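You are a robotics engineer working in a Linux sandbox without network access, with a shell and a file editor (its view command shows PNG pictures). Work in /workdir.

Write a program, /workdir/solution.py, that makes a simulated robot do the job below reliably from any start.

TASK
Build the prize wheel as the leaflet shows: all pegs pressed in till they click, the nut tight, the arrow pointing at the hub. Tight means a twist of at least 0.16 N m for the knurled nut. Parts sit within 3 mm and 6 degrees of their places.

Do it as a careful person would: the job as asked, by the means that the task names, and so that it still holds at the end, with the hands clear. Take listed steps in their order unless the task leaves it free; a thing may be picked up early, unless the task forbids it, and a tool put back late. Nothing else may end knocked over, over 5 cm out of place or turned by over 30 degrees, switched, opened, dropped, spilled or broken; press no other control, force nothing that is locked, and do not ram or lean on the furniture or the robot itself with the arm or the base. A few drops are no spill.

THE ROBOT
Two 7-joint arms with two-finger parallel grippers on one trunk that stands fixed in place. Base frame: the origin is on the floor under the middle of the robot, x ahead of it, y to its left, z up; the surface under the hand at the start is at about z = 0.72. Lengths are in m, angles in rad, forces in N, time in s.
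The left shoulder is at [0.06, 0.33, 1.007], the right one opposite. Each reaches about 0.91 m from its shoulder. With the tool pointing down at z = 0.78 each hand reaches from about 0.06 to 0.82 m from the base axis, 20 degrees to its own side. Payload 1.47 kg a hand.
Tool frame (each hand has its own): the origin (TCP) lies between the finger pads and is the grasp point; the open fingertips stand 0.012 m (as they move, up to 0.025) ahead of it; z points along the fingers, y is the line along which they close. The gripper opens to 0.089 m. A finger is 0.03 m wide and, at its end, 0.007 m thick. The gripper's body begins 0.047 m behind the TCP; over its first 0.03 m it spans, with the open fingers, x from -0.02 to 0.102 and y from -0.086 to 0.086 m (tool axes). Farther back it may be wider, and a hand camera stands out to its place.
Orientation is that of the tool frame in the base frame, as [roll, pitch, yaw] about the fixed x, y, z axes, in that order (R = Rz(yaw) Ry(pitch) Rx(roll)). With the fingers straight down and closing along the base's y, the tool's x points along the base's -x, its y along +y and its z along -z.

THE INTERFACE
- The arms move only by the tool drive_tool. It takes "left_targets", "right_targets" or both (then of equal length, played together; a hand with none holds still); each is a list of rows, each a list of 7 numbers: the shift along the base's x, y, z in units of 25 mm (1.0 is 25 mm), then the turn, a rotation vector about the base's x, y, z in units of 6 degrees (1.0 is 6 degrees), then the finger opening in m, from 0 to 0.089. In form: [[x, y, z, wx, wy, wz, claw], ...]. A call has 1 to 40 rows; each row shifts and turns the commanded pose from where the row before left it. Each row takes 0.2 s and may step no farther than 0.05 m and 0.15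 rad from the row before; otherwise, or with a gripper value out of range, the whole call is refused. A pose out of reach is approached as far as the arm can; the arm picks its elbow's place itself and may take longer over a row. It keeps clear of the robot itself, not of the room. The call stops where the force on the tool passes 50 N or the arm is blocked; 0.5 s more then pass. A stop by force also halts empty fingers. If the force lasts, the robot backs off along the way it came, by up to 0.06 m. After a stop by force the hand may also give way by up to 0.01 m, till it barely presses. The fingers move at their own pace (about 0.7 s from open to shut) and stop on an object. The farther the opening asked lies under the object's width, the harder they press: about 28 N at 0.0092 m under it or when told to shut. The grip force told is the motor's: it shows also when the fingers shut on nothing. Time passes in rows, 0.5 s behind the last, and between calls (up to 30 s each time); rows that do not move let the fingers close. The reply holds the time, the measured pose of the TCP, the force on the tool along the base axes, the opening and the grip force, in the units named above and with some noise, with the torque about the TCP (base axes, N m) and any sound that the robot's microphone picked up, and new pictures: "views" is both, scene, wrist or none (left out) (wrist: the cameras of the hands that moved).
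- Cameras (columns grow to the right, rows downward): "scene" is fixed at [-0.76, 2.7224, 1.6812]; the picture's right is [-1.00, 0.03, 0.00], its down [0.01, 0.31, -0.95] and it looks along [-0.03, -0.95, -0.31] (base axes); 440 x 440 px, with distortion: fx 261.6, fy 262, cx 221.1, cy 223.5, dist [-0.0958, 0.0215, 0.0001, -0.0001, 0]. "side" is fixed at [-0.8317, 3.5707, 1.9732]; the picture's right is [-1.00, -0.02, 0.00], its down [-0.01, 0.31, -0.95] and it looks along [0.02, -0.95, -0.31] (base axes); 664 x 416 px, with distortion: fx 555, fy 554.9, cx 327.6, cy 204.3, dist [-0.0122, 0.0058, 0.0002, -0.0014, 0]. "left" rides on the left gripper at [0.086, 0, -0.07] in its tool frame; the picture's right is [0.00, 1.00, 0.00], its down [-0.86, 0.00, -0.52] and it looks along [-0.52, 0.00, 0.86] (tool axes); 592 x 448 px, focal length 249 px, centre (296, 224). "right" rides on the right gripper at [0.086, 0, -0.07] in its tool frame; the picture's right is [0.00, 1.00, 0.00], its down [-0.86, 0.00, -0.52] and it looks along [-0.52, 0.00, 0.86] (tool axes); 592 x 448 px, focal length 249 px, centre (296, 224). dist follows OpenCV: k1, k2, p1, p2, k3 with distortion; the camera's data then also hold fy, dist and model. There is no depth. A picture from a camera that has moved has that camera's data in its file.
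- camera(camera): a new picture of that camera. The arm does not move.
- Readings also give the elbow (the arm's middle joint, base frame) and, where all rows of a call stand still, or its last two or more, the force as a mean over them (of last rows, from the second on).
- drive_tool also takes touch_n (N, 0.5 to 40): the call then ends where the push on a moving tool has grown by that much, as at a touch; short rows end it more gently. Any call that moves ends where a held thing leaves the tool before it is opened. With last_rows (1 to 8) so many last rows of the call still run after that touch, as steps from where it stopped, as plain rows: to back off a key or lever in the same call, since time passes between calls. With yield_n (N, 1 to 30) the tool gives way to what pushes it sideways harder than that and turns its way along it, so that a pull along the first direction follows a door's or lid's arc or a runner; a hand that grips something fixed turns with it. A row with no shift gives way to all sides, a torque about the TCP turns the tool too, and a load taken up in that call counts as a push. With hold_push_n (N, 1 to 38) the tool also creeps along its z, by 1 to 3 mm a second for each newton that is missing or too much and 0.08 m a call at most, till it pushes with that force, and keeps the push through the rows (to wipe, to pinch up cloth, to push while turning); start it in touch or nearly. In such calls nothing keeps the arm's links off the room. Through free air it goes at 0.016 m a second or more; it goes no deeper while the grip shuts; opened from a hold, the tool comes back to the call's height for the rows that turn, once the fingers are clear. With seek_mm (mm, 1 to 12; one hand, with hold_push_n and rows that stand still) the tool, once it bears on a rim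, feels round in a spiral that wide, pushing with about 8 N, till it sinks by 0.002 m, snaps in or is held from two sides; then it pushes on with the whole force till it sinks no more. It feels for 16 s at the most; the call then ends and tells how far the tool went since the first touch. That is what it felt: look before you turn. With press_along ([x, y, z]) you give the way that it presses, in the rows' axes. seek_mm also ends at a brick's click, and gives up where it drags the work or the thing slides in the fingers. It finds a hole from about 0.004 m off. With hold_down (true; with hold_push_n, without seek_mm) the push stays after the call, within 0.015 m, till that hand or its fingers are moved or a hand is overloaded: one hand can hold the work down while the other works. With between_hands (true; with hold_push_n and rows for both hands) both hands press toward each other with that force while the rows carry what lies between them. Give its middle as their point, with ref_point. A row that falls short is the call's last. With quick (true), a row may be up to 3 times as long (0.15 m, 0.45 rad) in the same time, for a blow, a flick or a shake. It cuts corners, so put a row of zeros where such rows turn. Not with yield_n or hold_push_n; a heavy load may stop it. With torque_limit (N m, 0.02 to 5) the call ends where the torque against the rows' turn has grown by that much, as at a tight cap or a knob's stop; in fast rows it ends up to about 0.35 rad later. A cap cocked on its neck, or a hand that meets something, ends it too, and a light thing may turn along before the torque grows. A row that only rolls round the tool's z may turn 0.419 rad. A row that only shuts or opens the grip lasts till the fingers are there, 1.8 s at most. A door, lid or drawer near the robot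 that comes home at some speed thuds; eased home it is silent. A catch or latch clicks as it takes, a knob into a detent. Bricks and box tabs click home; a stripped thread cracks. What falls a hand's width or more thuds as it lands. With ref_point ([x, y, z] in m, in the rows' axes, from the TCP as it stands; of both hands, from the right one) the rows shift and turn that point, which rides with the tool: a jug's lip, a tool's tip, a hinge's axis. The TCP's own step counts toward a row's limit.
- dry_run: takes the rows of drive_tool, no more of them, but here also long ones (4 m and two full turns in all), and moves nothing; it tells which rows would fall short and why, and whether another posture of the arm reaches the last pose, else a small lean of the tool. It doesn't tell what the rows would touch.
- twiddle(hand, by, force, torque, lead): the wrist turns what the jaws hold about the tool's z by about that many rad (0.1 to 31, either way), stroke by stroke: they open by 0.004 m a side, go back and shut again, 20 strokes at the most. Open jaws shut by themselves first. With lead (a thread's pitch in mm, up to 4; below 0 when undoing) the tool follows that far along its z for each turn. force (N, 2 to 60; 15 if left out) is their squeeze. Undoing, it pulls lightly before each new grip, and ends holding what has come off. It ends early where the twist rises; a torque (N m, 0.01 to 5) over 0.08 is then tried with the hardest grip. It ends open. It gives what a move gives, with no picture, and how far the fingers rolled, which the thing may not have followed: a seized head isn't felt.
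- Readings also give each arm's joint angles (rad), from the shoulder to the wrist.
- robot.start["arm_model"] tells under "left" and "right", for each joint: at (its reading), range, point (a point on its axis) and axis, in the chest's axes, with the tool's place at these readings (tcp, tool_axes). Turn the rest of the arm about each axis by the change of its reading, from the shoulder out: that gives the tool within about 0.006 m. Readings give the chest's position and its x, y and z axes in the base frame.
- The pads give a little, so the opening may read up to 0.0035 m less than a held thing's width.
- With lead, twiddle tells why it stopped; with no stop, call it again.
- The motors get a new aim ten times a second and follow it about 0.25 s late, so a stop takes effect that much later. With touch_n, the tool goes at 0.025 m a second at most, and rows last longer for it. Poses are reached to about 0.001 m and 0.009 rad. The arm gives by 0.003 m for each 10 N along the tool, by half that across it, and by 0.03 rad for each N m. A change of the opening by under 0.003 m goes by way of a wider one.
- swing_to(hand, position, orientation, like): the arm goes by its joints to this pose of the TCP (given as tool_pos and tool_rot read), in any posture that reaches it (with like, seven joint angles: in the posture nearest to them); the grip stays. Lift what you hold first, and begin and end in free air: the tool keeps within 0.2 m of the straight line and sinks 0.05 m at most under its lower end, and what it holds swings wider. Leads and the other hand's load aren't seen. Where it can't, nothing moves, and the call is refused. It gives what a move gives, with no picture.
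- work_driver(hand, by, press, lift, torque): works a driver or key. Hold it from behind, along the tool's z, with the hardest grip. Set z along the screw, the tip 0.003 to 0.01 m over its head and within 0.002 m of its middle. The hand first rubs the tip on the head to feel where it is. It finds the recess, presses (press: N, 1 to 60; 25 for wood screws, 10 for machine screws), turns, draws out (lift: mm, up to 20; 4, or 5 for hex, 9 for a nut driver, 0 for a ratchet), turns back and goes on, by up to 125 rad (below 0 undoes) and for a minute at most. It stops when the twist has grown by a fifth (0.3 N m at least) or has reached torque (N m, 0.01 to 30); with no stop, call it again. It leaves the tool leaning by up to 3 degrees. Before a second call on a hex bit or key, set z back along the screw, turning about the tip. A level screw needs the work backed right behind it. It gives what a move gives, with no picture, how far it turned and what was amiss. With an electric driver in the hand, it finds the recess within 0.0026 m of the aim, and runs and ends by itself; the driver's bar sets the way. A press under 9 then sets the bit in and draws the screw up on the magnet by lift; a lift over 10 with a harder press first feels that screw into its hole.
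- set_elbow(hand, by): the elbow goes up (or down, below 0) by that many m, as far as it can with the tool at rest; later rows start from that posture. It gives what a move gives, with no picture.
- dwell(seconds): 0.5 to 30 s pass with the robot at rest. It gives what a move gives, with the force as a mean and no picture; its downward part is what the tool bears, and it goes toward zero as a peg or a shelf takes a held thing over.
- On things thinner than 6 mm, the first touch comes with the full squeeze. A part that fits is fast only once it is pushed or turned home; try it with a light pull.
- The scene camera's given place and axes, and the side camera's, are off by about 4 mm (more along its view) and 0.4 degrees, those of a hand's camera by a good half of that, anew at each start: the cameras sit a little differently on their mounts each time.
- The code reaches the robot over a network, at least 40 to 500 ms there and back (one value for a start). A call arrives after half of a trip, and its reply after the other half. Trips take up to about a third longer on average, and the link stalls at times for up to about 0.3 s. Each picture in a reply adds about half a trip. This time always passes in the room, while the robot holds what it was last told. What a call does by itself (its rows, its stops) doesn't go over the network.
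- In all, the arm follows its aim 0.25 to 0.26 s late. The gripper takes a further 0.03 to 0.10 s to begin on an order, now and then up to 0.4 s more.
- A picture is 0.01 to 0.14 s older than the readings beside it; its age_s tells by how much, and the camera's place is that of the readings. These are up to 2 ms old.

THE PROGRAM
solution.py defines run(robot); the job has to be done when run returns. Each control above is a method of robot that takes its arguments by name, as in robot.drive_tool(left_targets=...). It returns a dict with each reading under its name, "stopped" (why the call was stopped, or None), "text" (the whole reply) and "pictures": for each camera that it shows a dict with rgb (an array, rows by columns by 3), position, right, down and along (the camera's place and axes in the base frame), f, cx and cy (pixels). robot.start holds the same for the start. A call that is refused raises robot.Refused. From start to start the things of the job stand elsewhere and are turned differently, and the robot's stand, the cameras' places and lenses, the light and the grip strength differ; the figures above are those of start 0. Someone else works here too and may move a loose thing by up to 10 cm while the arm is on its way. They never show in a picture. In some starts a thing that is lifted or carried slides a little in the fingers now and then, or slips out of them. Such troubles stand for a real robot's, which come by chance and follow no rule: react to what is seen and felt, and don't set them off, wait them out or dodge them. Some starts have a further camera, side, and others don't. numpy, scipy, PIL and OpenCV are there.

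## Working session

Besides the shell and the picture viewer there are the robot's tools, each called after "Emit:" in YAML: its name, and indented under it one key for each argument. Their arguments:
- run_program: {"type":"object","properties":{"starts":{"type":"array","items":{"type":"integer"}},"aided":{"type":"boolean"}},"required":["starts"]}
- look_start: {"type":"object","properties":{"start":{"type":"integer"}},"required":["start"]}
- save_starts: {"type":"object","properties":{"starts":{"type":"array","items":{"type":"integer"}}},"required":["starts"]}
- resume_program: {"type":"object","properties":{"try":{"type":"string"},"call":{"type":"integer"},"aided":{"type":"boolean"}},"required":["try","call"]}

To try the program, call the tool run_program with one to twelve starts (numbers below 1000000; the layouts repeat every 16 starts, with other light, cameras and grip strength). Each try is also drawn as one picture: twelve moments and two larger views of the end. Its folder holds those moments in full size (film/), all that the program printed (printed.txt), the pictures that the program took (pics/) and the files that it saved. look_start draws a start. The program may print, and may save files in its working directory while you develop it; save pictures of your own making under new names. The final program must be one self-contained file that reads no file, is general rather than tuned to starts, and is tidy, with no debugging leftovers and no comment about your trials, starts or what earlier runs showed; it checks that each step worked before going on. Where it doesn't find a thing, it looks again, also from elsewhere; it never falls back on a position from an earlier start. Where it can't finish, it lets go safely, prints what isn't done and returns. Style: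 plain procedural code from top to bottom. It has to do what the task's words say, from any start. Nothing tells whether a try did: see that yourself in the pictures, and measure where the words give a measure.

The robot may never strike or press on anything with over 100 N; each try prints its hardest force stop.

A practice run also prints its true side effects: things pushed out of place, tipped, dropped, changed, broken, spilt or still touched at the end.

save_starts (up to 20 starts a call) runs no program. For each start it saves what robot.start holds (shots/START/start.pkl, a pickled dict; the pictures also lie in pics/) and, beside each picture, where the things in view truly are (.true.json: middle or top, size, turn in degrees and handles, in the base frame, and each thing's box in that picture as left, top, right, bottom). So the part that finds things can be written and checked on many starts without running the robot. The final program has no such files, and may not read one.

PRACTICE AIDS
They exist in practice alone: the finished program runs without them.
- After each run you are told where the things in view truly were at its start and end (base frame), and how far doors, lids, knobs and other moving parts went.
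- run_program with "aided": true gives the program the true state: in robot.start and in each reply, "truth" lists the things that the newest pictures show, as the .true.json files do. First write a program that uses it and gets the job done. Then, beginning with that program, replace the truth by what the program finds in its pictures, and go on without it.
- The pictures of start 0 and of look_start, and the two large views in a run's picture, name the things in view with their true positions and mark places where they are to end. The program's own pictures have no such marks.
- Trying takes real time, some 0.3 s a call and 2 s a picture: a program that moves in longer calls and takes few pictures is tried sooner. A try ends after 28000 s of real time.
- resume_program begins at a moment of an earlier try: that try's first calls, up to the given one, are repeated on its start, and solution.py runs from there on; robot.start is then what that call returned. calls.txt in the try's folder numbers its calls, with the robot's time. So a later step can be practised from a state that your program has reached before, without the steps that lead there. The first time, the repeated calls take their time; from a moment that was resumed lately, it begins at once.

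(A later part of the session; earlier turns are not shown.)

Emit:
run_program:
  starts: [8,5,14,15,17,19,22,25,20,27,16,23]
  aided: true

```text
start 8: the program ran to its end; ended at 747 s after 538 calls; force stops 0; side effects: none; picture: runs/015_start8/film.png
truly, at the start (base frame, m): brass bush middle [0.754, 0.209, 0.738], turned 69.0 degrees; numbered wheel middle [0.596, 0.382, 0.748], turned 104.0 degrees; pointer post middle [0.49, -0.14, 0.769], turned -90.0 degrees; arrow pointer middle [0.747, -0.111, 0.739], turned -154.0 degrees; wheel peg middle [0.454, -0.037, 0.75], turned -95.0 degrees; wheel peg middle [0.491, -0.022, 0.75], turned 39.0 degrees; wheel peg middle [0.545, -0.022, 0.75], turned -141.0 degrees; wheel peg middle [0.673, -0.003, 0.75], turned -144.0 degrees; wheel peg middle [0.456, -0.12, 0.75], turned 177.0 degrees; wheel peg middle [0.513, -0.105, 0.75], turned -4.0 degrees; wheel peg middle [0.565, -0.072, 0.75], turned 31.0 degrees; wheel peg middle [0.689, -0.117, 0.75], turned 3.0 degrees; knurled nut middle [0.59, -0.135, 0.739], turned -55.0 degrees; prize wheel base middle [0.588, 0.14, 0.771], turned -90.0 degrees; brown job board middle [0.61, 0.14, 0.732], turned -90.0 degrees
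truly, at the end (base frame, m): brass bush middle [0.565, 0.139, 0.758], turned 98.0 degrees; numbered wheel middle [0.565, 0.139, 0.78], turned -90.0 degrees; pointer post middle [0.687, 0.139, 0.789], turned -90.0 degrees; arrow pointer middle [0.66, 0.139, 0.82], turned -90.0 degrees; wheel peg middle [0.641, 0.139, 0.784], turned -100.0 degrees; wheel peg middle [0.512, 0.085, 0.784], turned 37.0 degrees; wheel peg middle [0.489, 0.139, 0.784], turned -159.0 degrees; wheel peg middle [0.619, 0.086, 0.784], turned -160.0 degrees; wheel peg middle [0.618, 0.193, 0.784], turned 163.0 degrees; wheel peg middle [0.511, 0.192, 0.784], turned -22.0 degrees; wheel peg middle [0.564, 0.215, 0.784], turned 22.0 degrees; wheel peg middle [0.565, 0.063, 0.784], turned 9.0 degrees; knurled nut middle [0.565, 0.139, 0.805], turned -58.0 degrees
Setback: the fingers are empty
bush fitted
wheel fitted
nut fitted
peg fitted
peg fitted
peg fitted
peg fitted
peg fitted
peg fitted
peg fitted
peg fitted
post fitted
arrow fitted
The prize wheel is built.

start 5: the program ran to its end; ended at 693 s after 511 calls; force stops 0; side effects: none; picture: runs/015_start5/film.png
truly, at the start (base frame, m): brass bush middle [0.694, 0.275, 0.738], turned 93.0 degrees; numbered wheel middle [0.498, 0.404, 0.748], turned -167.0 degrees; pointer post middle [0.49, -0.14, 0.769], turned -90.0 degrees; arrow pointer middle [0.656, -0.215, 0.739], turned 33.0 degrees; wheel peg middle [0.415, 0.038, 0.738], turned -165.0 degrees; wheel peg middle [0.548, -0.028, 0.75], turned 87.0 degrees; wheel peg middle [0.585, -0.015, 0.75], turned -90.0 degrees; wheel peg middle [0.688, -0.038, 0.75], turned 38.0 degrees; wheel peg middle [0.421, -0.081, 0.726], turned -88.0 degrees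; wheel peg middle [0.549, -0.09, 0.75], turned -126.0 degrees; wheel peg middle [0.598, -0.082, 0.75], turned -68.0 degrees; wheel peg middle [0.628, -0.1, 0.75], turned -75.0 degrees; knurled nut middle [0.57, -0.14, 0.739], turned -90.0 degrees; prize wheel base middle [0.588, 0.14, 0.771], turned -90.0 degrees; brown job board middle [0.61, 0.14, 0.732], turned -90.0 degrees
truly, at the end (base frame, m): numbered wheel middle [0.565, 0.14, 0.78], turned -90.0 degrees; pointer post middle [0.687, 0.14, 0.789], turned -90.0 degrees; arrow pointer middle [0.66, 0.14, 0.821], turned -90.0 degrees; wheel peg middle [0.641, 0.14, 0.784], turned -166.0 degrees; wheel peg middle [0.564, 0.216, 0.784], turned 86.0 degrees; wheel peg middle [0.618, 0.194, 0.784], turned -84.0 degrees; wheel peg middle [0.489, 0.14, 0.784], turned 30.0 degrees; wheel peg middle [0.511, 0.087, 0.783], turned -174.0 degrees; wheel peg middle [0.565, 0.064, 0.783], turned -126.0 degrees; wheel peg middle [0.619, 0.087, 0.784], turned -68.0 degrees; wheel peg middle [0.511, 0.194, 0.784], turned -12.0 degrees; knurled nut middle [0.565, 0.14, 0.805], turned -100.0 degrees
bush fitted
wheel fitted
nut fitted
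peg fitted
peg fitted
peg fitted
peg fitted
peg fitted
peg fitted
peg fitted
peg fitted
post fitted
arrow fitted
The prize wheel is built.

start 14: the program ran to its end; ended at 588 s after 436 calls; force stops 0; side effects: none; picture: runs/015_start14/film.png
truly, at the start (base frame, m): brass bush middle [0.687, 0.228, 0.738], turned 83.0 degrees; numbered wheel middle [0.528, 0.285, 0.748], turned -35.0 degrees; pointer post middle [0.49, -0.24, 0.769], turned -90.0 degrees; arrow pointer middle [0.757, -0.304, 0.739], turned 112.0 degrees; wheel peg middle [0.422, -0.068, 0.738], turned -79.0 degrees; wheel peg middle [0.564, -0.117, 0.75], turned -116.0 degrees; wheel peg middle [0.598, -0.126, 0.75], turned 118.0 degrees; wheel peg middle [0.64, -0.115, 0.75], turned -90.0 degrees; wheel peg middle [0.451, -0.159, 0.75], turned 178.0 degrees; wheel peg middle [0.493, -0.208, 0.75], turned -172.0 degrees; wheel peg middle [0.612, -0.21, 0.75], turned 59.0 degrees; wheel peg middle [0.696, -0.163, 0.75], turned -69.0 degrees; knurled nut middle [0.57, -0.24, 0.739], turned -90.0 degrees; prize wheel base middle [0.588, 0.04, 0.771], turned -90.0 degrees; brown job board middle [0.61, 0.04, 0.732], turned -90.0 degrees
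truly, at the end (base frame, m): numbered wheel middle [0.565, 0.04, 0.78], turned -93.0 degrees; pointer post middle [0.687, 0.04, 0.789], turned -90.0 degrees; arrow pointer middle [0.66, 0.04, 0.821], turned -90.0 degrees; wheel peg middle [0.508, -0.011, 0.784], turned -84.0 degrees; wheel peg middle [0.569, 0.115, 0.784], turned -127.0 degrees; wheel peg middle [0.489, 0.044, 0.783], turned 110.0 degrees; wheel peg middle [0.615, -0.017, 0.784], turned -91.0 degrees; wheel peg middle [0.514, 0.096, 0.784], turned 179.0 degrees; wheel peg middle [0.621, 0.09, 0.784], turned -112.0 degrees; wheel peg middle [0.561, -0.036, 0.784], turned 57.0 degrees; wheel peg middle [0.64, 0.036, 0.783], turned -73.0 degrees; knurled nut middle [0.565, 0.04, 0.805], turned -88.0 degrees; mouth organ middle [0.56, -0.53, 0.541], turned -84.0 degrees; brown mailer left front ear middle [0.556, 0.596, 0.521], turned to -0.0 degrees (shut 90.0, open 0.0); brown mailer front wall middle [0.555, 0.475, 0.521], turned to 0.0 degrees (shut 90.0, open 0.0); patience card pack middle [0.655, -0.535, 0.54], turned -100.0 degrees
truly, parts that move: brown mailer right front ear turns from 90 (shut) to 0 (open) degrees: -0 at the start, -0 to -0 on the way, -0 at the end; brown mailer left front ear turns from 90 (shut) to 0 (open) degrees: -0 at the start, -0 to -0 on the way, -0 at the end; brown mailer front wall turns from 90 (shut) to 0 (open) degrees: 0 at the start, 0 to 0 on the way, 0 at the end
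bush fitted
wheel fitted
nut fitted
peg fitted
peg fitted
peg fitted
peg fitted
peg fitted
peg fitted
peg fitted
peg fitted
post fitted
arrow fitted
The prize wheel is built.

start 15: the program ran to its end; ended at 571 s after 438 calls; force stops 0; side effects: none; picture: runs/015_start15/film.png
truly, at the start (base frame, m): brass bush middle [0.683, 0.238, 0.738], turned 129.0 degrees; numbered wheel middle [0.543, 0.307, 0.748], turned -97.0 degrees; pointer post middle [0.49, -0.24, 0.769], turned -90.0 degrees; arrow pointer middle [0.59, -0.335, 0.739], turned 42.0 degrees; wheel peg middle [0.512, -0.113, 0.75], turned 144.0 degrees; wheel peg middle [0.557, -0.128, 0.75], turned -173.0 degrees; wheel peg middle [0.601, -0.098, 0.75], turned 5.0 degrees; wheel peg middle [0.693, -0.114, 0.75], turned 75.0 degrees; wheel peg middle [0.473, -0.196, 0.75], turned -17.0 degrees; wheel peg middle [0.53, -0.17, 0.75], turned -90.0 degrees; wheel peg middle [0.601, -0.184, 0.75], turned 1.0 degrees; wheel peg middle [0.671, -0.202, 0.75], turned 158.0 degrees; knurled nut middle [0.618, -0.222, 0.739], turned 6.0 degrees; prize wheel base middle [0.588, 0.04, 0.771], turned -90.0 degrees; brown job board middle [0.61, 0.04, 0.732], turned -90.0 degrees
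truly, at the end (base frame, m): numbered wheel middle [0.565, 0.039, 0.78], turned -90.0 degrees; pointer post middle [0.687, 0.039, 0.789], turned -90.0 degrees; wheel peg middle [0.512, 0.093, 0.784], turned 162.0 degrees; wheel peg middle [0.618, -0.015, 0.784], turned -159.0 degrees; wheel peg middle [0.564, -0.037, 0.784], turned 16.0 degrees; wheel peg middle [0.566, 0.115, 0.784], turned 86.0 degrees; wheel peg middle [0.619, 0.092, 0.784], turned -2.0 degrees; wheel peg middle [0.511, -0.014, 0.784], turned -83.0 degrees; wheel peg middle [0.641, 0.038, 0.784], turned 23.0 degrees; wheel peg middle [0.489, 0.039, 0.784], turned 169.0 degrees; knurled nut middle [0.565, 0.039, 0.805], turned 10.0 degrees; brown mailer front wall middle [0.555, 0.475, 0.521], turned to 0.0 degrees (shut 90.0, open 0.0)
truly, parts that move: brown mailer front wall turns from 90 (shut) to 0 (open) degrees: 0 at the start, 0 to 0 on the way, 0 at the end; brown mailer left outer wall turns from 90 (shut) to 0 (open) degrees: -0 at the start, -0 to -0 on the way, -0 at the end
bush fitted
wheel fitted
nut fitted
peg fitted
peg fitted
peg fitted
peg fitted
peg fitted
peg fitted
peg fitted
peg fitted
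post fitted
arrow fitted
The prize wheel is built.

start 17: the program ran to its end; ended at 657 s after 456 calls; force stops 0; side effects: none; picture: runs/015_start17/film.png
truly, at the start (base frame, m): brass bush middle [0.756, 0.228, 0.738], turned 21.0 degrees; numbered wheel middle [0.55, 0.275, 0.748], turned -90.0 degrees; pointer post middle [0.49, -0.24, 0.769], turned -90.0 degrees; arrow pointer middle [0.671, -0.226, 0.739], turned 124.0 degrees; wheel peg middle [0.442, -0.09, 0.75], turned -76.0 degrees; wheel peg middle [0.53, -0.115, 0.75], turned -90.0 degrees; wheel peg middle [0.603, -0.094, 0.75], turned 70.0 degrees; wheel peg middle [0.685, -0.106, 0.75], turned 39.0 degrees; wheel peg middle [0.479, -0.144, 0.75], turned -90.0 degrees; wheel peg middle [0.581, -0.197, 0.75], turned 75.0 degrees; wheel peg middle [0.606, -0.159, 0.75], turned 144.0 degrees; wheel peg middle [0.64, -0.17, 0.75], turned -90.0 degrees; knurled nut middle [0.534, -0.255, 0.739], turned -147.0 degrees; prize wheel base middle [0.588, 0.04, 0.771], turned -90.0 degrees; brown job board middle [0.61, 0.04, 0.732], turned -90.0 degrees
truly, at the end (base frame, m): brass bush middle [0.563, 0.04, 0.758], turned 52.0 degrees; numbered wheel middle [0.563, 0.04, 0.78], turned -89.0 degrees; pointer post middle [0.685, 0.039, 0.789], turned -90.0 degrees; arrow pointer middle [0.659, 0.04, 0.82], turned -91.0 degrees; wheel peg middle [0.618, -0.013, 0.784], turned -64.0 degrees; wheel peg middle [0.509, 0.093, 0.784], turned -90.0 degrees; wheel peg middle [0.487, 0.039, 0.784], turned 78.0 degrees; wheel peg middle [0.563, 0.116, 0.784], turned 40.0 degrees; wheel peg middle [0.617, 0.094, 0.784], turned -80.0 degrees; wheel peg middle [0.564, -0.036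, 0.784], turned 85.0 degrees; wheel peg middle [0.51, -0.014, 0.785], turned 144.0 degrees; wheel peg middle [0.639, 0.041, 0.784], turned -95.0 degrees; knurled nut middle [0.563, 0.04, 0.805], turned -144.0 degrees; brown mailer front wall middle [0.555, 0.475, 0.521], turned to 0.0 degrees (shut 90.0, open 0.0)
truly, parts that move: brown mailer front wall turns from 90 (shut) to 0 (open) degrees: 0 at the start, 0 to 0 on the way, 0 at the end
bush fitted
wheel fitted
nut fitted
peg fitted
peg fitted
peg fitted
peg fitted
peg fitted
peg fitted
peg fitted
peg fitted
post fitted
arrow fitted
The prize wheel is built.

start 19: the program ran to its end; ended at 677 s after 399 calls; force stops 0; side effects: none; picture: runs/015_start19/film.png
truly, at the start (base frame, m): brass bush middle [0.675, 0.286, 0.738], turned 89.0 degrees; numbered wheel middle [0.525, 0.275, 0.748], turned 170.0 degrees; pointer post middle [0.49, -0.24, 0.769], turned -90.0 degrees; arrow pointer middle [0.719, -0.115, 0.739], turned -16.0 degrees; wheel peg middle [0.416, -0.082, 0.738], turned 36.0 degrees; wheel peg middle [0.517, -0.084, 0.75], turned 106.0 degrees; wheel peg middle [0.572, -0.085, 0.75], turned 154.0 degrees; wheel peg middle [0.623, -0.098, 0.75], turned -179.0 degrees; wheel peg middle [0.43, -0.17, 0.738], turned -111.0 degrees; wheel peg middle [0.53, -0.17, 0.75], turned -90.0 degrees; wheel peg middle [0.555, -0.143, 0.75], turned 9.0 degrees; wheel peg middle [0.67, -0.135, 0.75], turned 65.0 degrees; knurled nut middle [0.53, -0.243, 0.739], turned -166.0 degrees; prize wheel base middle [0.588, 0.04, 0.771], turned -90.0 degrees; brown job board middle [0.61, 0.04, 0.732], turned -90.0 degrees
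truly, at the end (base frame, m): numbered wheel middle [0.565, 0.04, 0.78], turned -92.0 degrees; pointer post middle [0.687, 0.04, 0.789], turned -90.0 degrees; arrow pointer middle [0.661, 0.04, 0.82], turned -90.0 degrees; wheel peg middle [0.51, -0.012, 0.783], turned 35.0 degrees; wheel peg middle [0.49, 0.042, 0.784], turned 101.0 degrees; wheel peg middle [0.563, -0.036, 0.784], turned 151.0 degrees; wheel peg middle [0.618, -0.015, 0.784], turned 171.0 degrees; wheel peg middle [0.62, 0.092, 0.784], turned -105.0 degrees; wheel peg middle [0.513, 0.095, 0.785], turned -95.0 degrees; wheel peg middle [0.568, 0.116, 0.784], turned 11.0 degrees; wheel peg middle [0.641, 0.038, 0.784], turned 61.0 degrees; knurled nut middle [0.565, 0.04, 0.805], turned -167.0 degrees; mouth organ middle [0.56, -0.53, 0.541], turned -84.0 degrees; brown mailer front wall middle [0.555, 0.475, 0.521], turned to 0.0 degrees (shut 90.0, open 0.0); patience card pack middle [0.655, -0.535, 0.54], turned -100.0 degrees
truly, parts that move: brown mailer right inner wall turns from 90 (shut) to 0 (open) degrees: 0 at the start, 0 to 0 on the way, 0 at the end; brown mailer right outer wall turns from 90 (shut) to 0 (open) degrees: -0 at the start, -0 to -0 on the way, -0 at the end; brown mailer right front ear turns from 90 (shut) to 0 (open) degrees: -0 at the start, -0 to -0 on the way, -0 at the end; brown mailer front wall turns from 90 (shut) to 0 (open) degrees: 0 at the start, 0 to 0 on the way, 0 at the end
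Setback: the bush isn't where it was
bush fitted
wheel fitted
nut fitted
peg fitted
peg fitted
peg fitted
peg fitted
peg fitted
peg fitted
peg fitted
peg fitted
post fitted
arrow fitted
The prize wheel is built.

start 22: the program ran to its end; ended at 717 s after 558 calls; force stops 0; side effects: none; picture: runs/015_start22/film.png
truly, at the start (base frame, m): brass bush middle [0.676, 0.088, 0.738], turned 35.0 degrees; numbered wheel middle [0.55, 0.175, 0.748], turned -90.0 degrees; pointer post middle [0.49, -0.34, 0.769], turned -90.0 degrees; arrow pointer middle [0.61, -0.392, 0.739], turned -164.0 degrees; wheel peg middle [0.418, -0.229, 0.738], turned 114.0 degrees; wheel peg middle [0.555, -0.191, 0.75], turned -134.0 degrees; wheel peg middle [0.586, -0.185, 0.75], turned -5.0 degrees; wheel peg middle [0.669, -0.228, 0.75], turned 26.0 degrees; wheel peg middle [0.515, -0.285, 0.75], turned -123.0 degrees; wheel peg middle [0.542, -0.257, 0.75], turned 89.0 degrees; wheel peg middle [0.603, -0.29, 0.75], turned -2.0 degrees; wheel peg middle [0.658, -0.266, 0.75], turned 11.0 degrees; knurled nut middle [0.546, -0.337, 0.739], turned -48.0 degrees; prize wheel base middle [0.587, -0.06, 0.771], turned -90.0 degrees; brown job board middle [0.61, -0.06, 0.732], turned -90.0 degrees
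truly, at the end (base frame, m): numbered wheel middle [0.566, -0.06, 0.78], turned -89.0 degrees; pointer post middle [0.688, -0.06, 0.789], turned -90.0 degrees; arrow pointer middle [0.661, -0.06, 0.82], turned -91.0 degrees; wheel peg middle [0.513, -0.114, 0.784], turned 127.0 degrees; wheel peg middle [0.49, -0.061, 0.784], turned -124.0 degrees; wheel peg middle [0.619, -0.006, 0.784], turned 8.0 degrees; wheel peg middle [0.62, -0.113, 0.784], turned 24.0 degrees; wheel peg middle [0.565, 0.016, 0.784], turned -96.0 degrees; wheel peg middle [0.512, -0.007, 0.784], turned 0.0 degrees; wheel peg middle [0.567, -0.136, 0.784], turned 20.0 degrees; knurled nut middle [0.566, -0.06, 0.805], turned -44.0 degrees; brown mailer left front ear middle [0.556, 0.496, 0.521], turned to -0.0 degrees (shut 90.0, open 0.0)
truly, parts that move: brown mailer front wall turns from 90 (shut) to 0 (open) degrees: 0 at the start, 0 to 0 on the way, 0 at the end; brown mailer left front ear turns from 90 (shut) to 0 (open) degrees: -0 at the start, -0 to -0 on the way, -0 at the end
Setback: the bush can't be placed as it is held
bush fitted
wheel fitted
nut fitted
peg fitted
peg fitted
peg fitted
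peg fitted
peg fitted
peg fitted
Setback: the peg won't go home
peg fitted
peg fitted
post fitted
arrow fitted
The prize wheel is built.

start 25: the program ran to its end; ended at 848 s after 537 calls; force stops 0; side effects: none; picture: runs/015_start25/film.png
truly, at the start (base frame, m): brass bush middle [0.712, 0.238, 0.738], turned 104.0 degrees; numbered wheel middle [0.539, 0.325, 0.748], turned 11.0 degrees; pointer post middle [0.49, -0.24, 0.769], turned -90.0 degrees; arrow pointer middle [0.717, -0.303, 0.739], turned 6.0 degrees; wheel peg middle [0.469, -0.095, 0.75], turned -94.0 degrees; wheel peg middle [0.503, -0.112, 0.75], turned 160.0 degrees; wheel peg middle [0.56, -0.108, 0.75], turned -143.0 degrees; wheel peg middle [0.625, -0.141, 0.75], turned 132.0 degrees; wheel peg middle [0.442, -0.164, 0.75], turned 77.0 degrees; wheel peg middle [0.544, -0.227, 0.75], turned -65.0 degrees; wheel peg middle [0.585, -0.17, 0.75], turned -90.0 degrees; wheel peg middle [0.632, -0.195, 0.75], turned -30.0 degrees; knurled nut middle [0.544, -0.271, 0.739], turned 82.0 degrees; prize wheel base middle [0.588, 0.04, 0.771], turned -90.0 degrees; brown job board middle [0.61, 0.04, 0.732], turned -90.0 degrees
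truly, at the end (base frame, m): brass bush middle [0.565, 0.04, 0.758], turned 96.0 degrees; numbered wheel middle [0.565, 0.04, 0.78], turned -91.0 degrees; pointer post middle [0.687, 0.04, 0.789], turned -90.0 degrees; arrow pointer middle [0.66, 0.04, 0.821], turned -90.0 degrees; wheel peg middle [0.641, 0.039, 0.784], turned 175.0 degrees; wheel peg middle [0.566, 0.116, 0.784], turned 159.0 degrees; wheel peg middle [0.619, 0.093, 0.784], turned -157.0 degrees; wheel peg middle [0.512, 0.094, 0.784], turned 130.0 degrees; wheel peg middle [0.511, -0.013, 0.784], turned -11.0 degrees; wheel peg middle [0.564, -0.036, 0.784], turned -78.0 degrees; wheel peg middle [0.489, 0.041, 0.784], turned -92.0 degrees; wheel peg middle [0.618, -0.014, 0.784], turned -48.0 degrees; knurled nut middle [0.565, 0.04, 0.805], turned 82.0 degrees
truly, parts that move: brown mailer left outer wall turns from 90 (shut) to 0 (open) degrees: -0 at the start, -0 to -0 on the way, -0 at the end
bush fitted
wheel fitted
nut fitted
peg fitted
peg fitted
peg fitted
Setback: the fingers are empty
peg fitted
peg fitted
peg fitted
peg fitted
peg fitted
post fitted
arrow fitted
The prize wheel is built.

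start 20: the program ran to its end; ended at 696 s after 447 calls; force stops 0; side effects: none; picture: runs/015_start20/film.png
truly, at the start (base frame, m): brass bush middle [0.653, 0.283, 0.738], turned 140.0 degrees; numbered wheel middle [0.492, 0.409, 0.748], turned 33.0 degrees; pointer post middle [0.49, -0.14, 0.769], turned -90.0 degrees; arrow pointer middle [0.7, -0.216, 0.739], turned -21.0 degrees; wheel peg middle [0.427, -0.019, 0.738], turned 95.0 degrees; wheel peg middle [0.54, -0.028, 0.75], turned -123.0 degrees; wheel peg middle [0.61, 0.005, 0.75], turned 88.0 degrees; wheel peg middle [0.699, 0.004, 0.75], turned 159.0 degrees; wheel peg middle [0.428, -0.064, 0.732], turned -20.0 degrees; wheel peg middle [0.509, -0.047, 0.75], turned -73.0 degrees; wheel peg middle [0.566, -0.099, 0.75], turned -146.0 degrees; wheel peg middle [0.65, -0.109, 0.75], turned -149.0 degrees; knurled nut middle [0.586, -0.174, 0.739], turned -47.0 degrees; prize wheel base middle [0.587, 0.14, 0.771], turned -90.0 degrees; brown job board middle [0.61, 0.14, 0.732], turned -90.0 degrees
truly, at the end (base frame, m): brass bush middle [0.565, 0.14, 0.758], turned 144.0 degrees; numbered wheel middle [0.565, 0.14, 0.78], turned -89.0 degrees; pointer post middle [0.687, 0.14, 0.789], turned -90.0 degrees; arrow pointer middle [0.66, 0.14, 0.821], turned -90.0 degrees; wheel peg middle [0.641, 0.141, 0.783], turned 100.0 degrees; wheel peg middle [0.566, 0.064, 0.784], turned -124.0 degrees; wheel peg middle [0.617, 0.195, 0.784], turned 94.0 degrees; wheel peg middle [0.489, 0.139, 0.784], turned 154.0 degrees; wheel peg middle [0.51, 0.193, 0.784], turned -43.0 degrees; wheel peg middle [0.563, 0.216, 0.784], turned -79.0 degrees; wheel peg middle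 [0.619, 0.087, 0.783], turned -142.0 degrees; wheel peg middle [0.512, 0.085, 0.783], turned -145.0 degrees; knurled nut middle [0.565, 0.14, 0.805], turned -37.0 degrees; brown mailer front wall middle [0.555, 0.575, 0.521], turned to 0.0 degrees (shut 90.0, open 0.0)
truly, parts that move: brown mailer front wall turns from 90 (shut) to 0 (open) degrees: 0 at the start, 0 to 0 on the way, 0 at the end
bush fitted
wheel fitted
nut fitted
peg fitted
peg fitted
peg fitted
peg fitted
peg fitted
peg fitted
peg fitted
peg fitted
post fitted
arrow fitted
The prize wheel is built.

start 27: the program ran to its end; ended at 723 s after 508 calls; force stops 0; side effects: none; picture: runs/015_start27/film.png
truly, at the start (base frame, m): brass bush middle [0.471, 0.062, 0.726], turned -145.0 degrees; numbered wheel middle [0.569, 0.339, 0.748], turned 93.0 degrees; pointer post middle [0.54, -0.19, 0.769], turned -90.0 degrees; arrow pointer middle [0.741, -0.079, 0.739], turned -26.0 degrees; wheel peg middle [0.525, -0.065, 0.75], turned -90.0 degrees; wheel peg middle [0.595, -0.05, 0.75], turned 127.0 degrees; wheel peg middle [0.635, -0.065, 0.75], turned -90.0 degrees; wheel peg middle [0.69, -0.065, 0.75], turned -90.0 degrees; wheel peg middle [0.542, -0.139, 0.75], turned 58.0 degrees; wheel peg middle [0.581, -0.148, 0.75], turned 89.0 degrees; wheel peg middle [0.67, -0.162, 0.75], turned 19.0 degrees; wheel peg middle [0.69, -0.12, 0.75], turned -90.0 degrees; knurled nut middle [0.62, -0.19, 0.739], turned -90.0 degrees; prize wheel base middle [0.638, 0.09, 0.771], turned -90.0 degrees; brown job board middle [0.66, 0.09, 0.732], turned -90.0 degrees
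truly, at the end (base frame, m): numbered wheel middle [0.615, 0.09, 0.78], turned -90.0 degrees; pointer post middle [0.736, 0.09, 0.789], turned -90.0 degrees; arrow pointer middle [0.71, 0.09, 0.82], turned -90.0 degrees; wheel peg middle [0.615, 0.166, 0.783], turned -90.0 degrees; wheel peg middle [0.615, 0.014, 0.784], turned 136.0 degrees; wheel peg middle [0.668, 0.143, 0.784], turned -89.0 degrees; wheel peg middle [0.561, 0.036, 0.784], turned -93.0 degrees; wheel peg middle [0.691, 0.09, 0.784], turned 56.0 degrees; wheel peg middle [0.539, 0.09, 0.784], turned 82.0 degrees; wheel peg middle [0.561, 0.143, 0.784], turned 11.0 degrees; wheel peg middle [0.668, 0.036, 0.784], turned -69.0 degrees; knurled nut middle [0.614, 0.09, 0.805], turned -84.0 degrees
truly, parts that move: brown mailer right front ear turns from 90 (shut) to 0 (open) degrees: -0 at the start, -0 to -0 on the way, -0 at the end; brown mailer front wall turns from 90 (shut) to 0 (open) degrees: 0 at the start, 0 to 0 on the way, 0 at the end; brown mailer left front ear turns from 90 (shut) to 0 (open) degrees: -0 at the start, -0 to -0 on the way, -0 at the end
bush fitted
wheel fitted
nut fitted
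Setback: the fingers are empty
peg fitted
peg fitted
peg fitted
peg fitted
peg fitted
peg fitted
peg fitted
peg fitted
post fitted
arrow fitted
The prize wheel is built.

start 16: the program ran to its end; ended at 763 s after 505 calls; force stops 0; side effects: none; picture: runs/015_start16/film.png
truly, at the start (base frame, m): brass bush middle [0.717, 0.23, 0.738], turned -161.0 degrees; numbered wheel middle [0.514, 0.363, 0.748], turned -132.0 degrees; pointer post middle [0.49, -0.19, 0.769], turned -90.0 degrees; arrow pointer middle [0.672, -0.307, 0.736], turned -117.0 degrees; wheel peg middle [0.416, -0.011, 0.738], turned -13.0 degrees; wheel peg middle [0.53, -0.065, 0.75], turned -90.0 degrees; wheel peg middle [0.605, -0.062, 0.75], turned -141.0 degrees; wheel peg middle [0.665, -0.069, 0.75], turned 2.0 degrees; wheel peg middle [0.412, -0.144, 0.738], turned 75.0 degrees; wheel peg middle [0.547, -0.086, 0.739], turned -58.0 degrees; wheel peg middle [0.565, -0.152, 0.75], turned -157.0 degrees; wheel peg middle [0.677, -0.098, 0.75], turned 105.0 degrees; knurled nut middle [0.623, -0.181, 0.739], turned -8.0 degrees; prize wheel base middle [0.588, 0.09, 0.771], turned -90.0 degrees; brown job board middle [0.61, 0.09, 0.732], turned -90.0 degrees
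truly, at the end (base frame, m): numbered wheel middle [0.565, 0.089, 0.78], turned -89.0 degrees; pointer post middle [0.687, 0.089, 0.789], turned -90.0 degrees; wheel peg middle [0.564, 0.165, 0.784], turned -6.0 degrees; wheel peg middle [0.513, 0.035, 0.784], turned -70.0 degrees; wheel peg middle [0.618, 0.144, 0.784], turned -134.0 degrees; wheel peg middle [0.62, 0.037, 0.784], turned 9.0 degrees; wheel peg middle [0.641, 0.091, 0.784], turned 82.0 degrees; wheel peg middle [0.49, 0.088, 0.784], turned -7.0 degrees; knurled nut middle [0.565, 0.089, 0.805], turned -2.0 degrees; mouth organ middle [0.56, -0.48, 0.541], turned -84.0 degrees; brown mailer front wall middle [0.555, 0.525, 0.521], turned to 0.0 degrees (shut 90.0, open 0.0)
truly, parts that move: brown mailer right front ear turns from 90 (shut) to 0 (open) degrees: -0 at the start, -0 to -0 on the way, -0 at the end; brown mailer right inner wall turns from 90 (shut) to 0 (open) degrees: 0 at the start, 0 to 0 on the way, 0 at the end; brown mailer right outer wall turns from 90 (shut) to 0 (open) degrees: -0 at the start, -0 to -0 on the way, -0 at the end; brown mailer front wall turns from 90 (shut) to 0 (open) degrees: 0 at the start, 0 to 0 on the way, 0 at the end
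bush fitted
wheel fitted
nut fitted
peg fitted
peg fitted
peg fitted
peg fitted
peg fitted
peg fitted
peg fitted
Setback: the peg can't be placed as it is held
peg fitted
post fitted
arrow fitted
The prize wheel is built.

start 23: the program ran to its end; ended at 686 s after 470 calls; force stops 0; side effects: none; picture: runs/015_start23/film.png
truly, at the start (base frame, m): brass bush middle [0.432, -0.054, 0.733], turned 155.0 degrees; numbered wheel middle [0.519, 0.255, 0.748], turned -179.0 degrees; pointer post middle [0.49, -0.29, 0.769], turned -90.0 degrees; arrow pointer middle [0.618, -0.379, 0.739], turned 94.0 degrees; wheel peg middle [0.461, -0.197, 0.75], turned 103.0 degrees; wheel peg middle [0.53, -0.165, 0.75], turned -90.0 degrees; wheel peg middle [0.622, -0.131, 0.75], turned -5.0 degrees; wheel peg middle [0.654, -0.136, 0.75], turned 50.0 degrees; wheel peg middle [0.444, -0.255, 0.75], turned -176.0 degrees; wheel peg middle [0.5, -0.226, 0.75], turned 84.0 degrees; wheel peg middle [0.585, -0.22, 0.75], turned -90.0 degrees; wheel peg middle [0.667, -0.217, 0.75], turned -134.0 degrees; knurled nut middle [0.594, -0.279, 0.739], turned -33.0 degrees; prize wheel base middle [0.587, -0.01, 0.771], turned -90.0 degrees; brown job board middle [0.61, -0.01, 0.732], turned -90.0 degrees; prize wheel leaflet middle [0.922, -0.045, 0.853], turned -97.0 degrees
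truly, at the end (base frame, m): numbered wheel middle [0.565, -0.011, 0.78], turned -90.0 degrees; pointer post middle [0.687, -0.01, 0.789], turned 0.0 degrees; arrow pointer middle [0.66, -0.01, 0.821], turned -90.0 degrees; wheel peg middle [0.565, 0.065, 0.784], turned 111.0 degrees; wheel peg middle [0.489, -0.011, 0.784], turned -77.0 degrees; wheel peg middle [0.511, -0.064, 0.784], turned 15.0 degrees; wheel peg middle [0.619, 0.043, 0.784], turned 60.0 degrees; wheel peg middle [0.512, 0.043, 0.784], turned -161.0 degrees; wheel peg middle [0.619, -0.064, 0.784], turned -87.0 degrees; wheel peg middle [0.565, -0.087, 0.784], turned -128.0 degrees; knurled nut middle [0.565, -0.01, 0.805], turned -24.0 degrees
truly, parts that move: brown mailer left outer wall turns from 90 (shut) to 0 (open) degrees: -0 at the start, -0 to -0 on the way, -0 at the end
bush fitted
Setback: the wheel isn't where it was
wheel fitted
nut fitted
peg fitted
peg fitted
peg fitted
peg fitted
peg fitted
peg fitted
peg fitted
peg fitted
post fitted
arrow fitted
The prize wheel is built.
```

```bash
cd /workdir && ls && ls runs | tail -5 && wc -l src/*.py && cat dev/build.py && cat dev/brief.sh
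```

```text
dev
pics
runs
shots
solution.py
src
start0
015_start23
015_start25
015_start27
015_start5
015_start8
  193 src/a_geometry.py
  179 src/b_fit.py
  342 src/c_find.py
  312 src/d_plan.py
  175 src/e_move.py
  686 src/f_job.py
 1887 total
"""build.py clean | debug [run call] [extra.py]"""
import sys,glob,ast,base64,zlib
src=''.join(open(f).read() for f in sorted(glob.glob('/workdir/src/*.py')))
mode=sys.argv[1]
if mode=='clean':
    tree=ast.parse(src); lines=src.split('\n'); drop=set()
    for n in ast.walk(tree):
        if isinstance(n,ast.Expr) and isinstance(n.value,ast.Call) and getattr(n.value.func,'id','')=='note': drop|=set(range(n.lineno-1,n.end_lineno))
        if isinstance(n,ast.FunctionDef) and n.name=='note': drop|=set(range(n.lineno-3,n.end_lineno))
    out='\n'.join(l for i,l in enumerate(lines) if i not in drop)
else:
    res=None; rest=sys.argv[2:]
    if len(rest)>=2 and rest[1].isdigit():
        res=(int(rest[1]),base64.b64encode(zlib.compress(open(f'/workdir/runs/{rest[0]}/state{rest[1]}.pkl','rb').read())).decode()); rest=rest[2:]
    out=src+f'\nRESUME={res!r}\n'+open('/workdir/dev/tail.py').read()+''.join(open(f).read() for f in rest)
compile(out,'solution.py','exec')
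open('/workdir/solution.py','w').write(out); print(len(out.split('\n')),'lines')
#!/bin/bash
# brief.sh run [from-call] [to-call]
awk -v a=${2:-0} -v b=${3:-99999} '/^  #/{n=substr($1,2)+0} n>=a && n<=b' /workdir/runs/$1/log.txt | grep -v '^seed\|^base\|^stock' | cut -c1-${W:-170}
```

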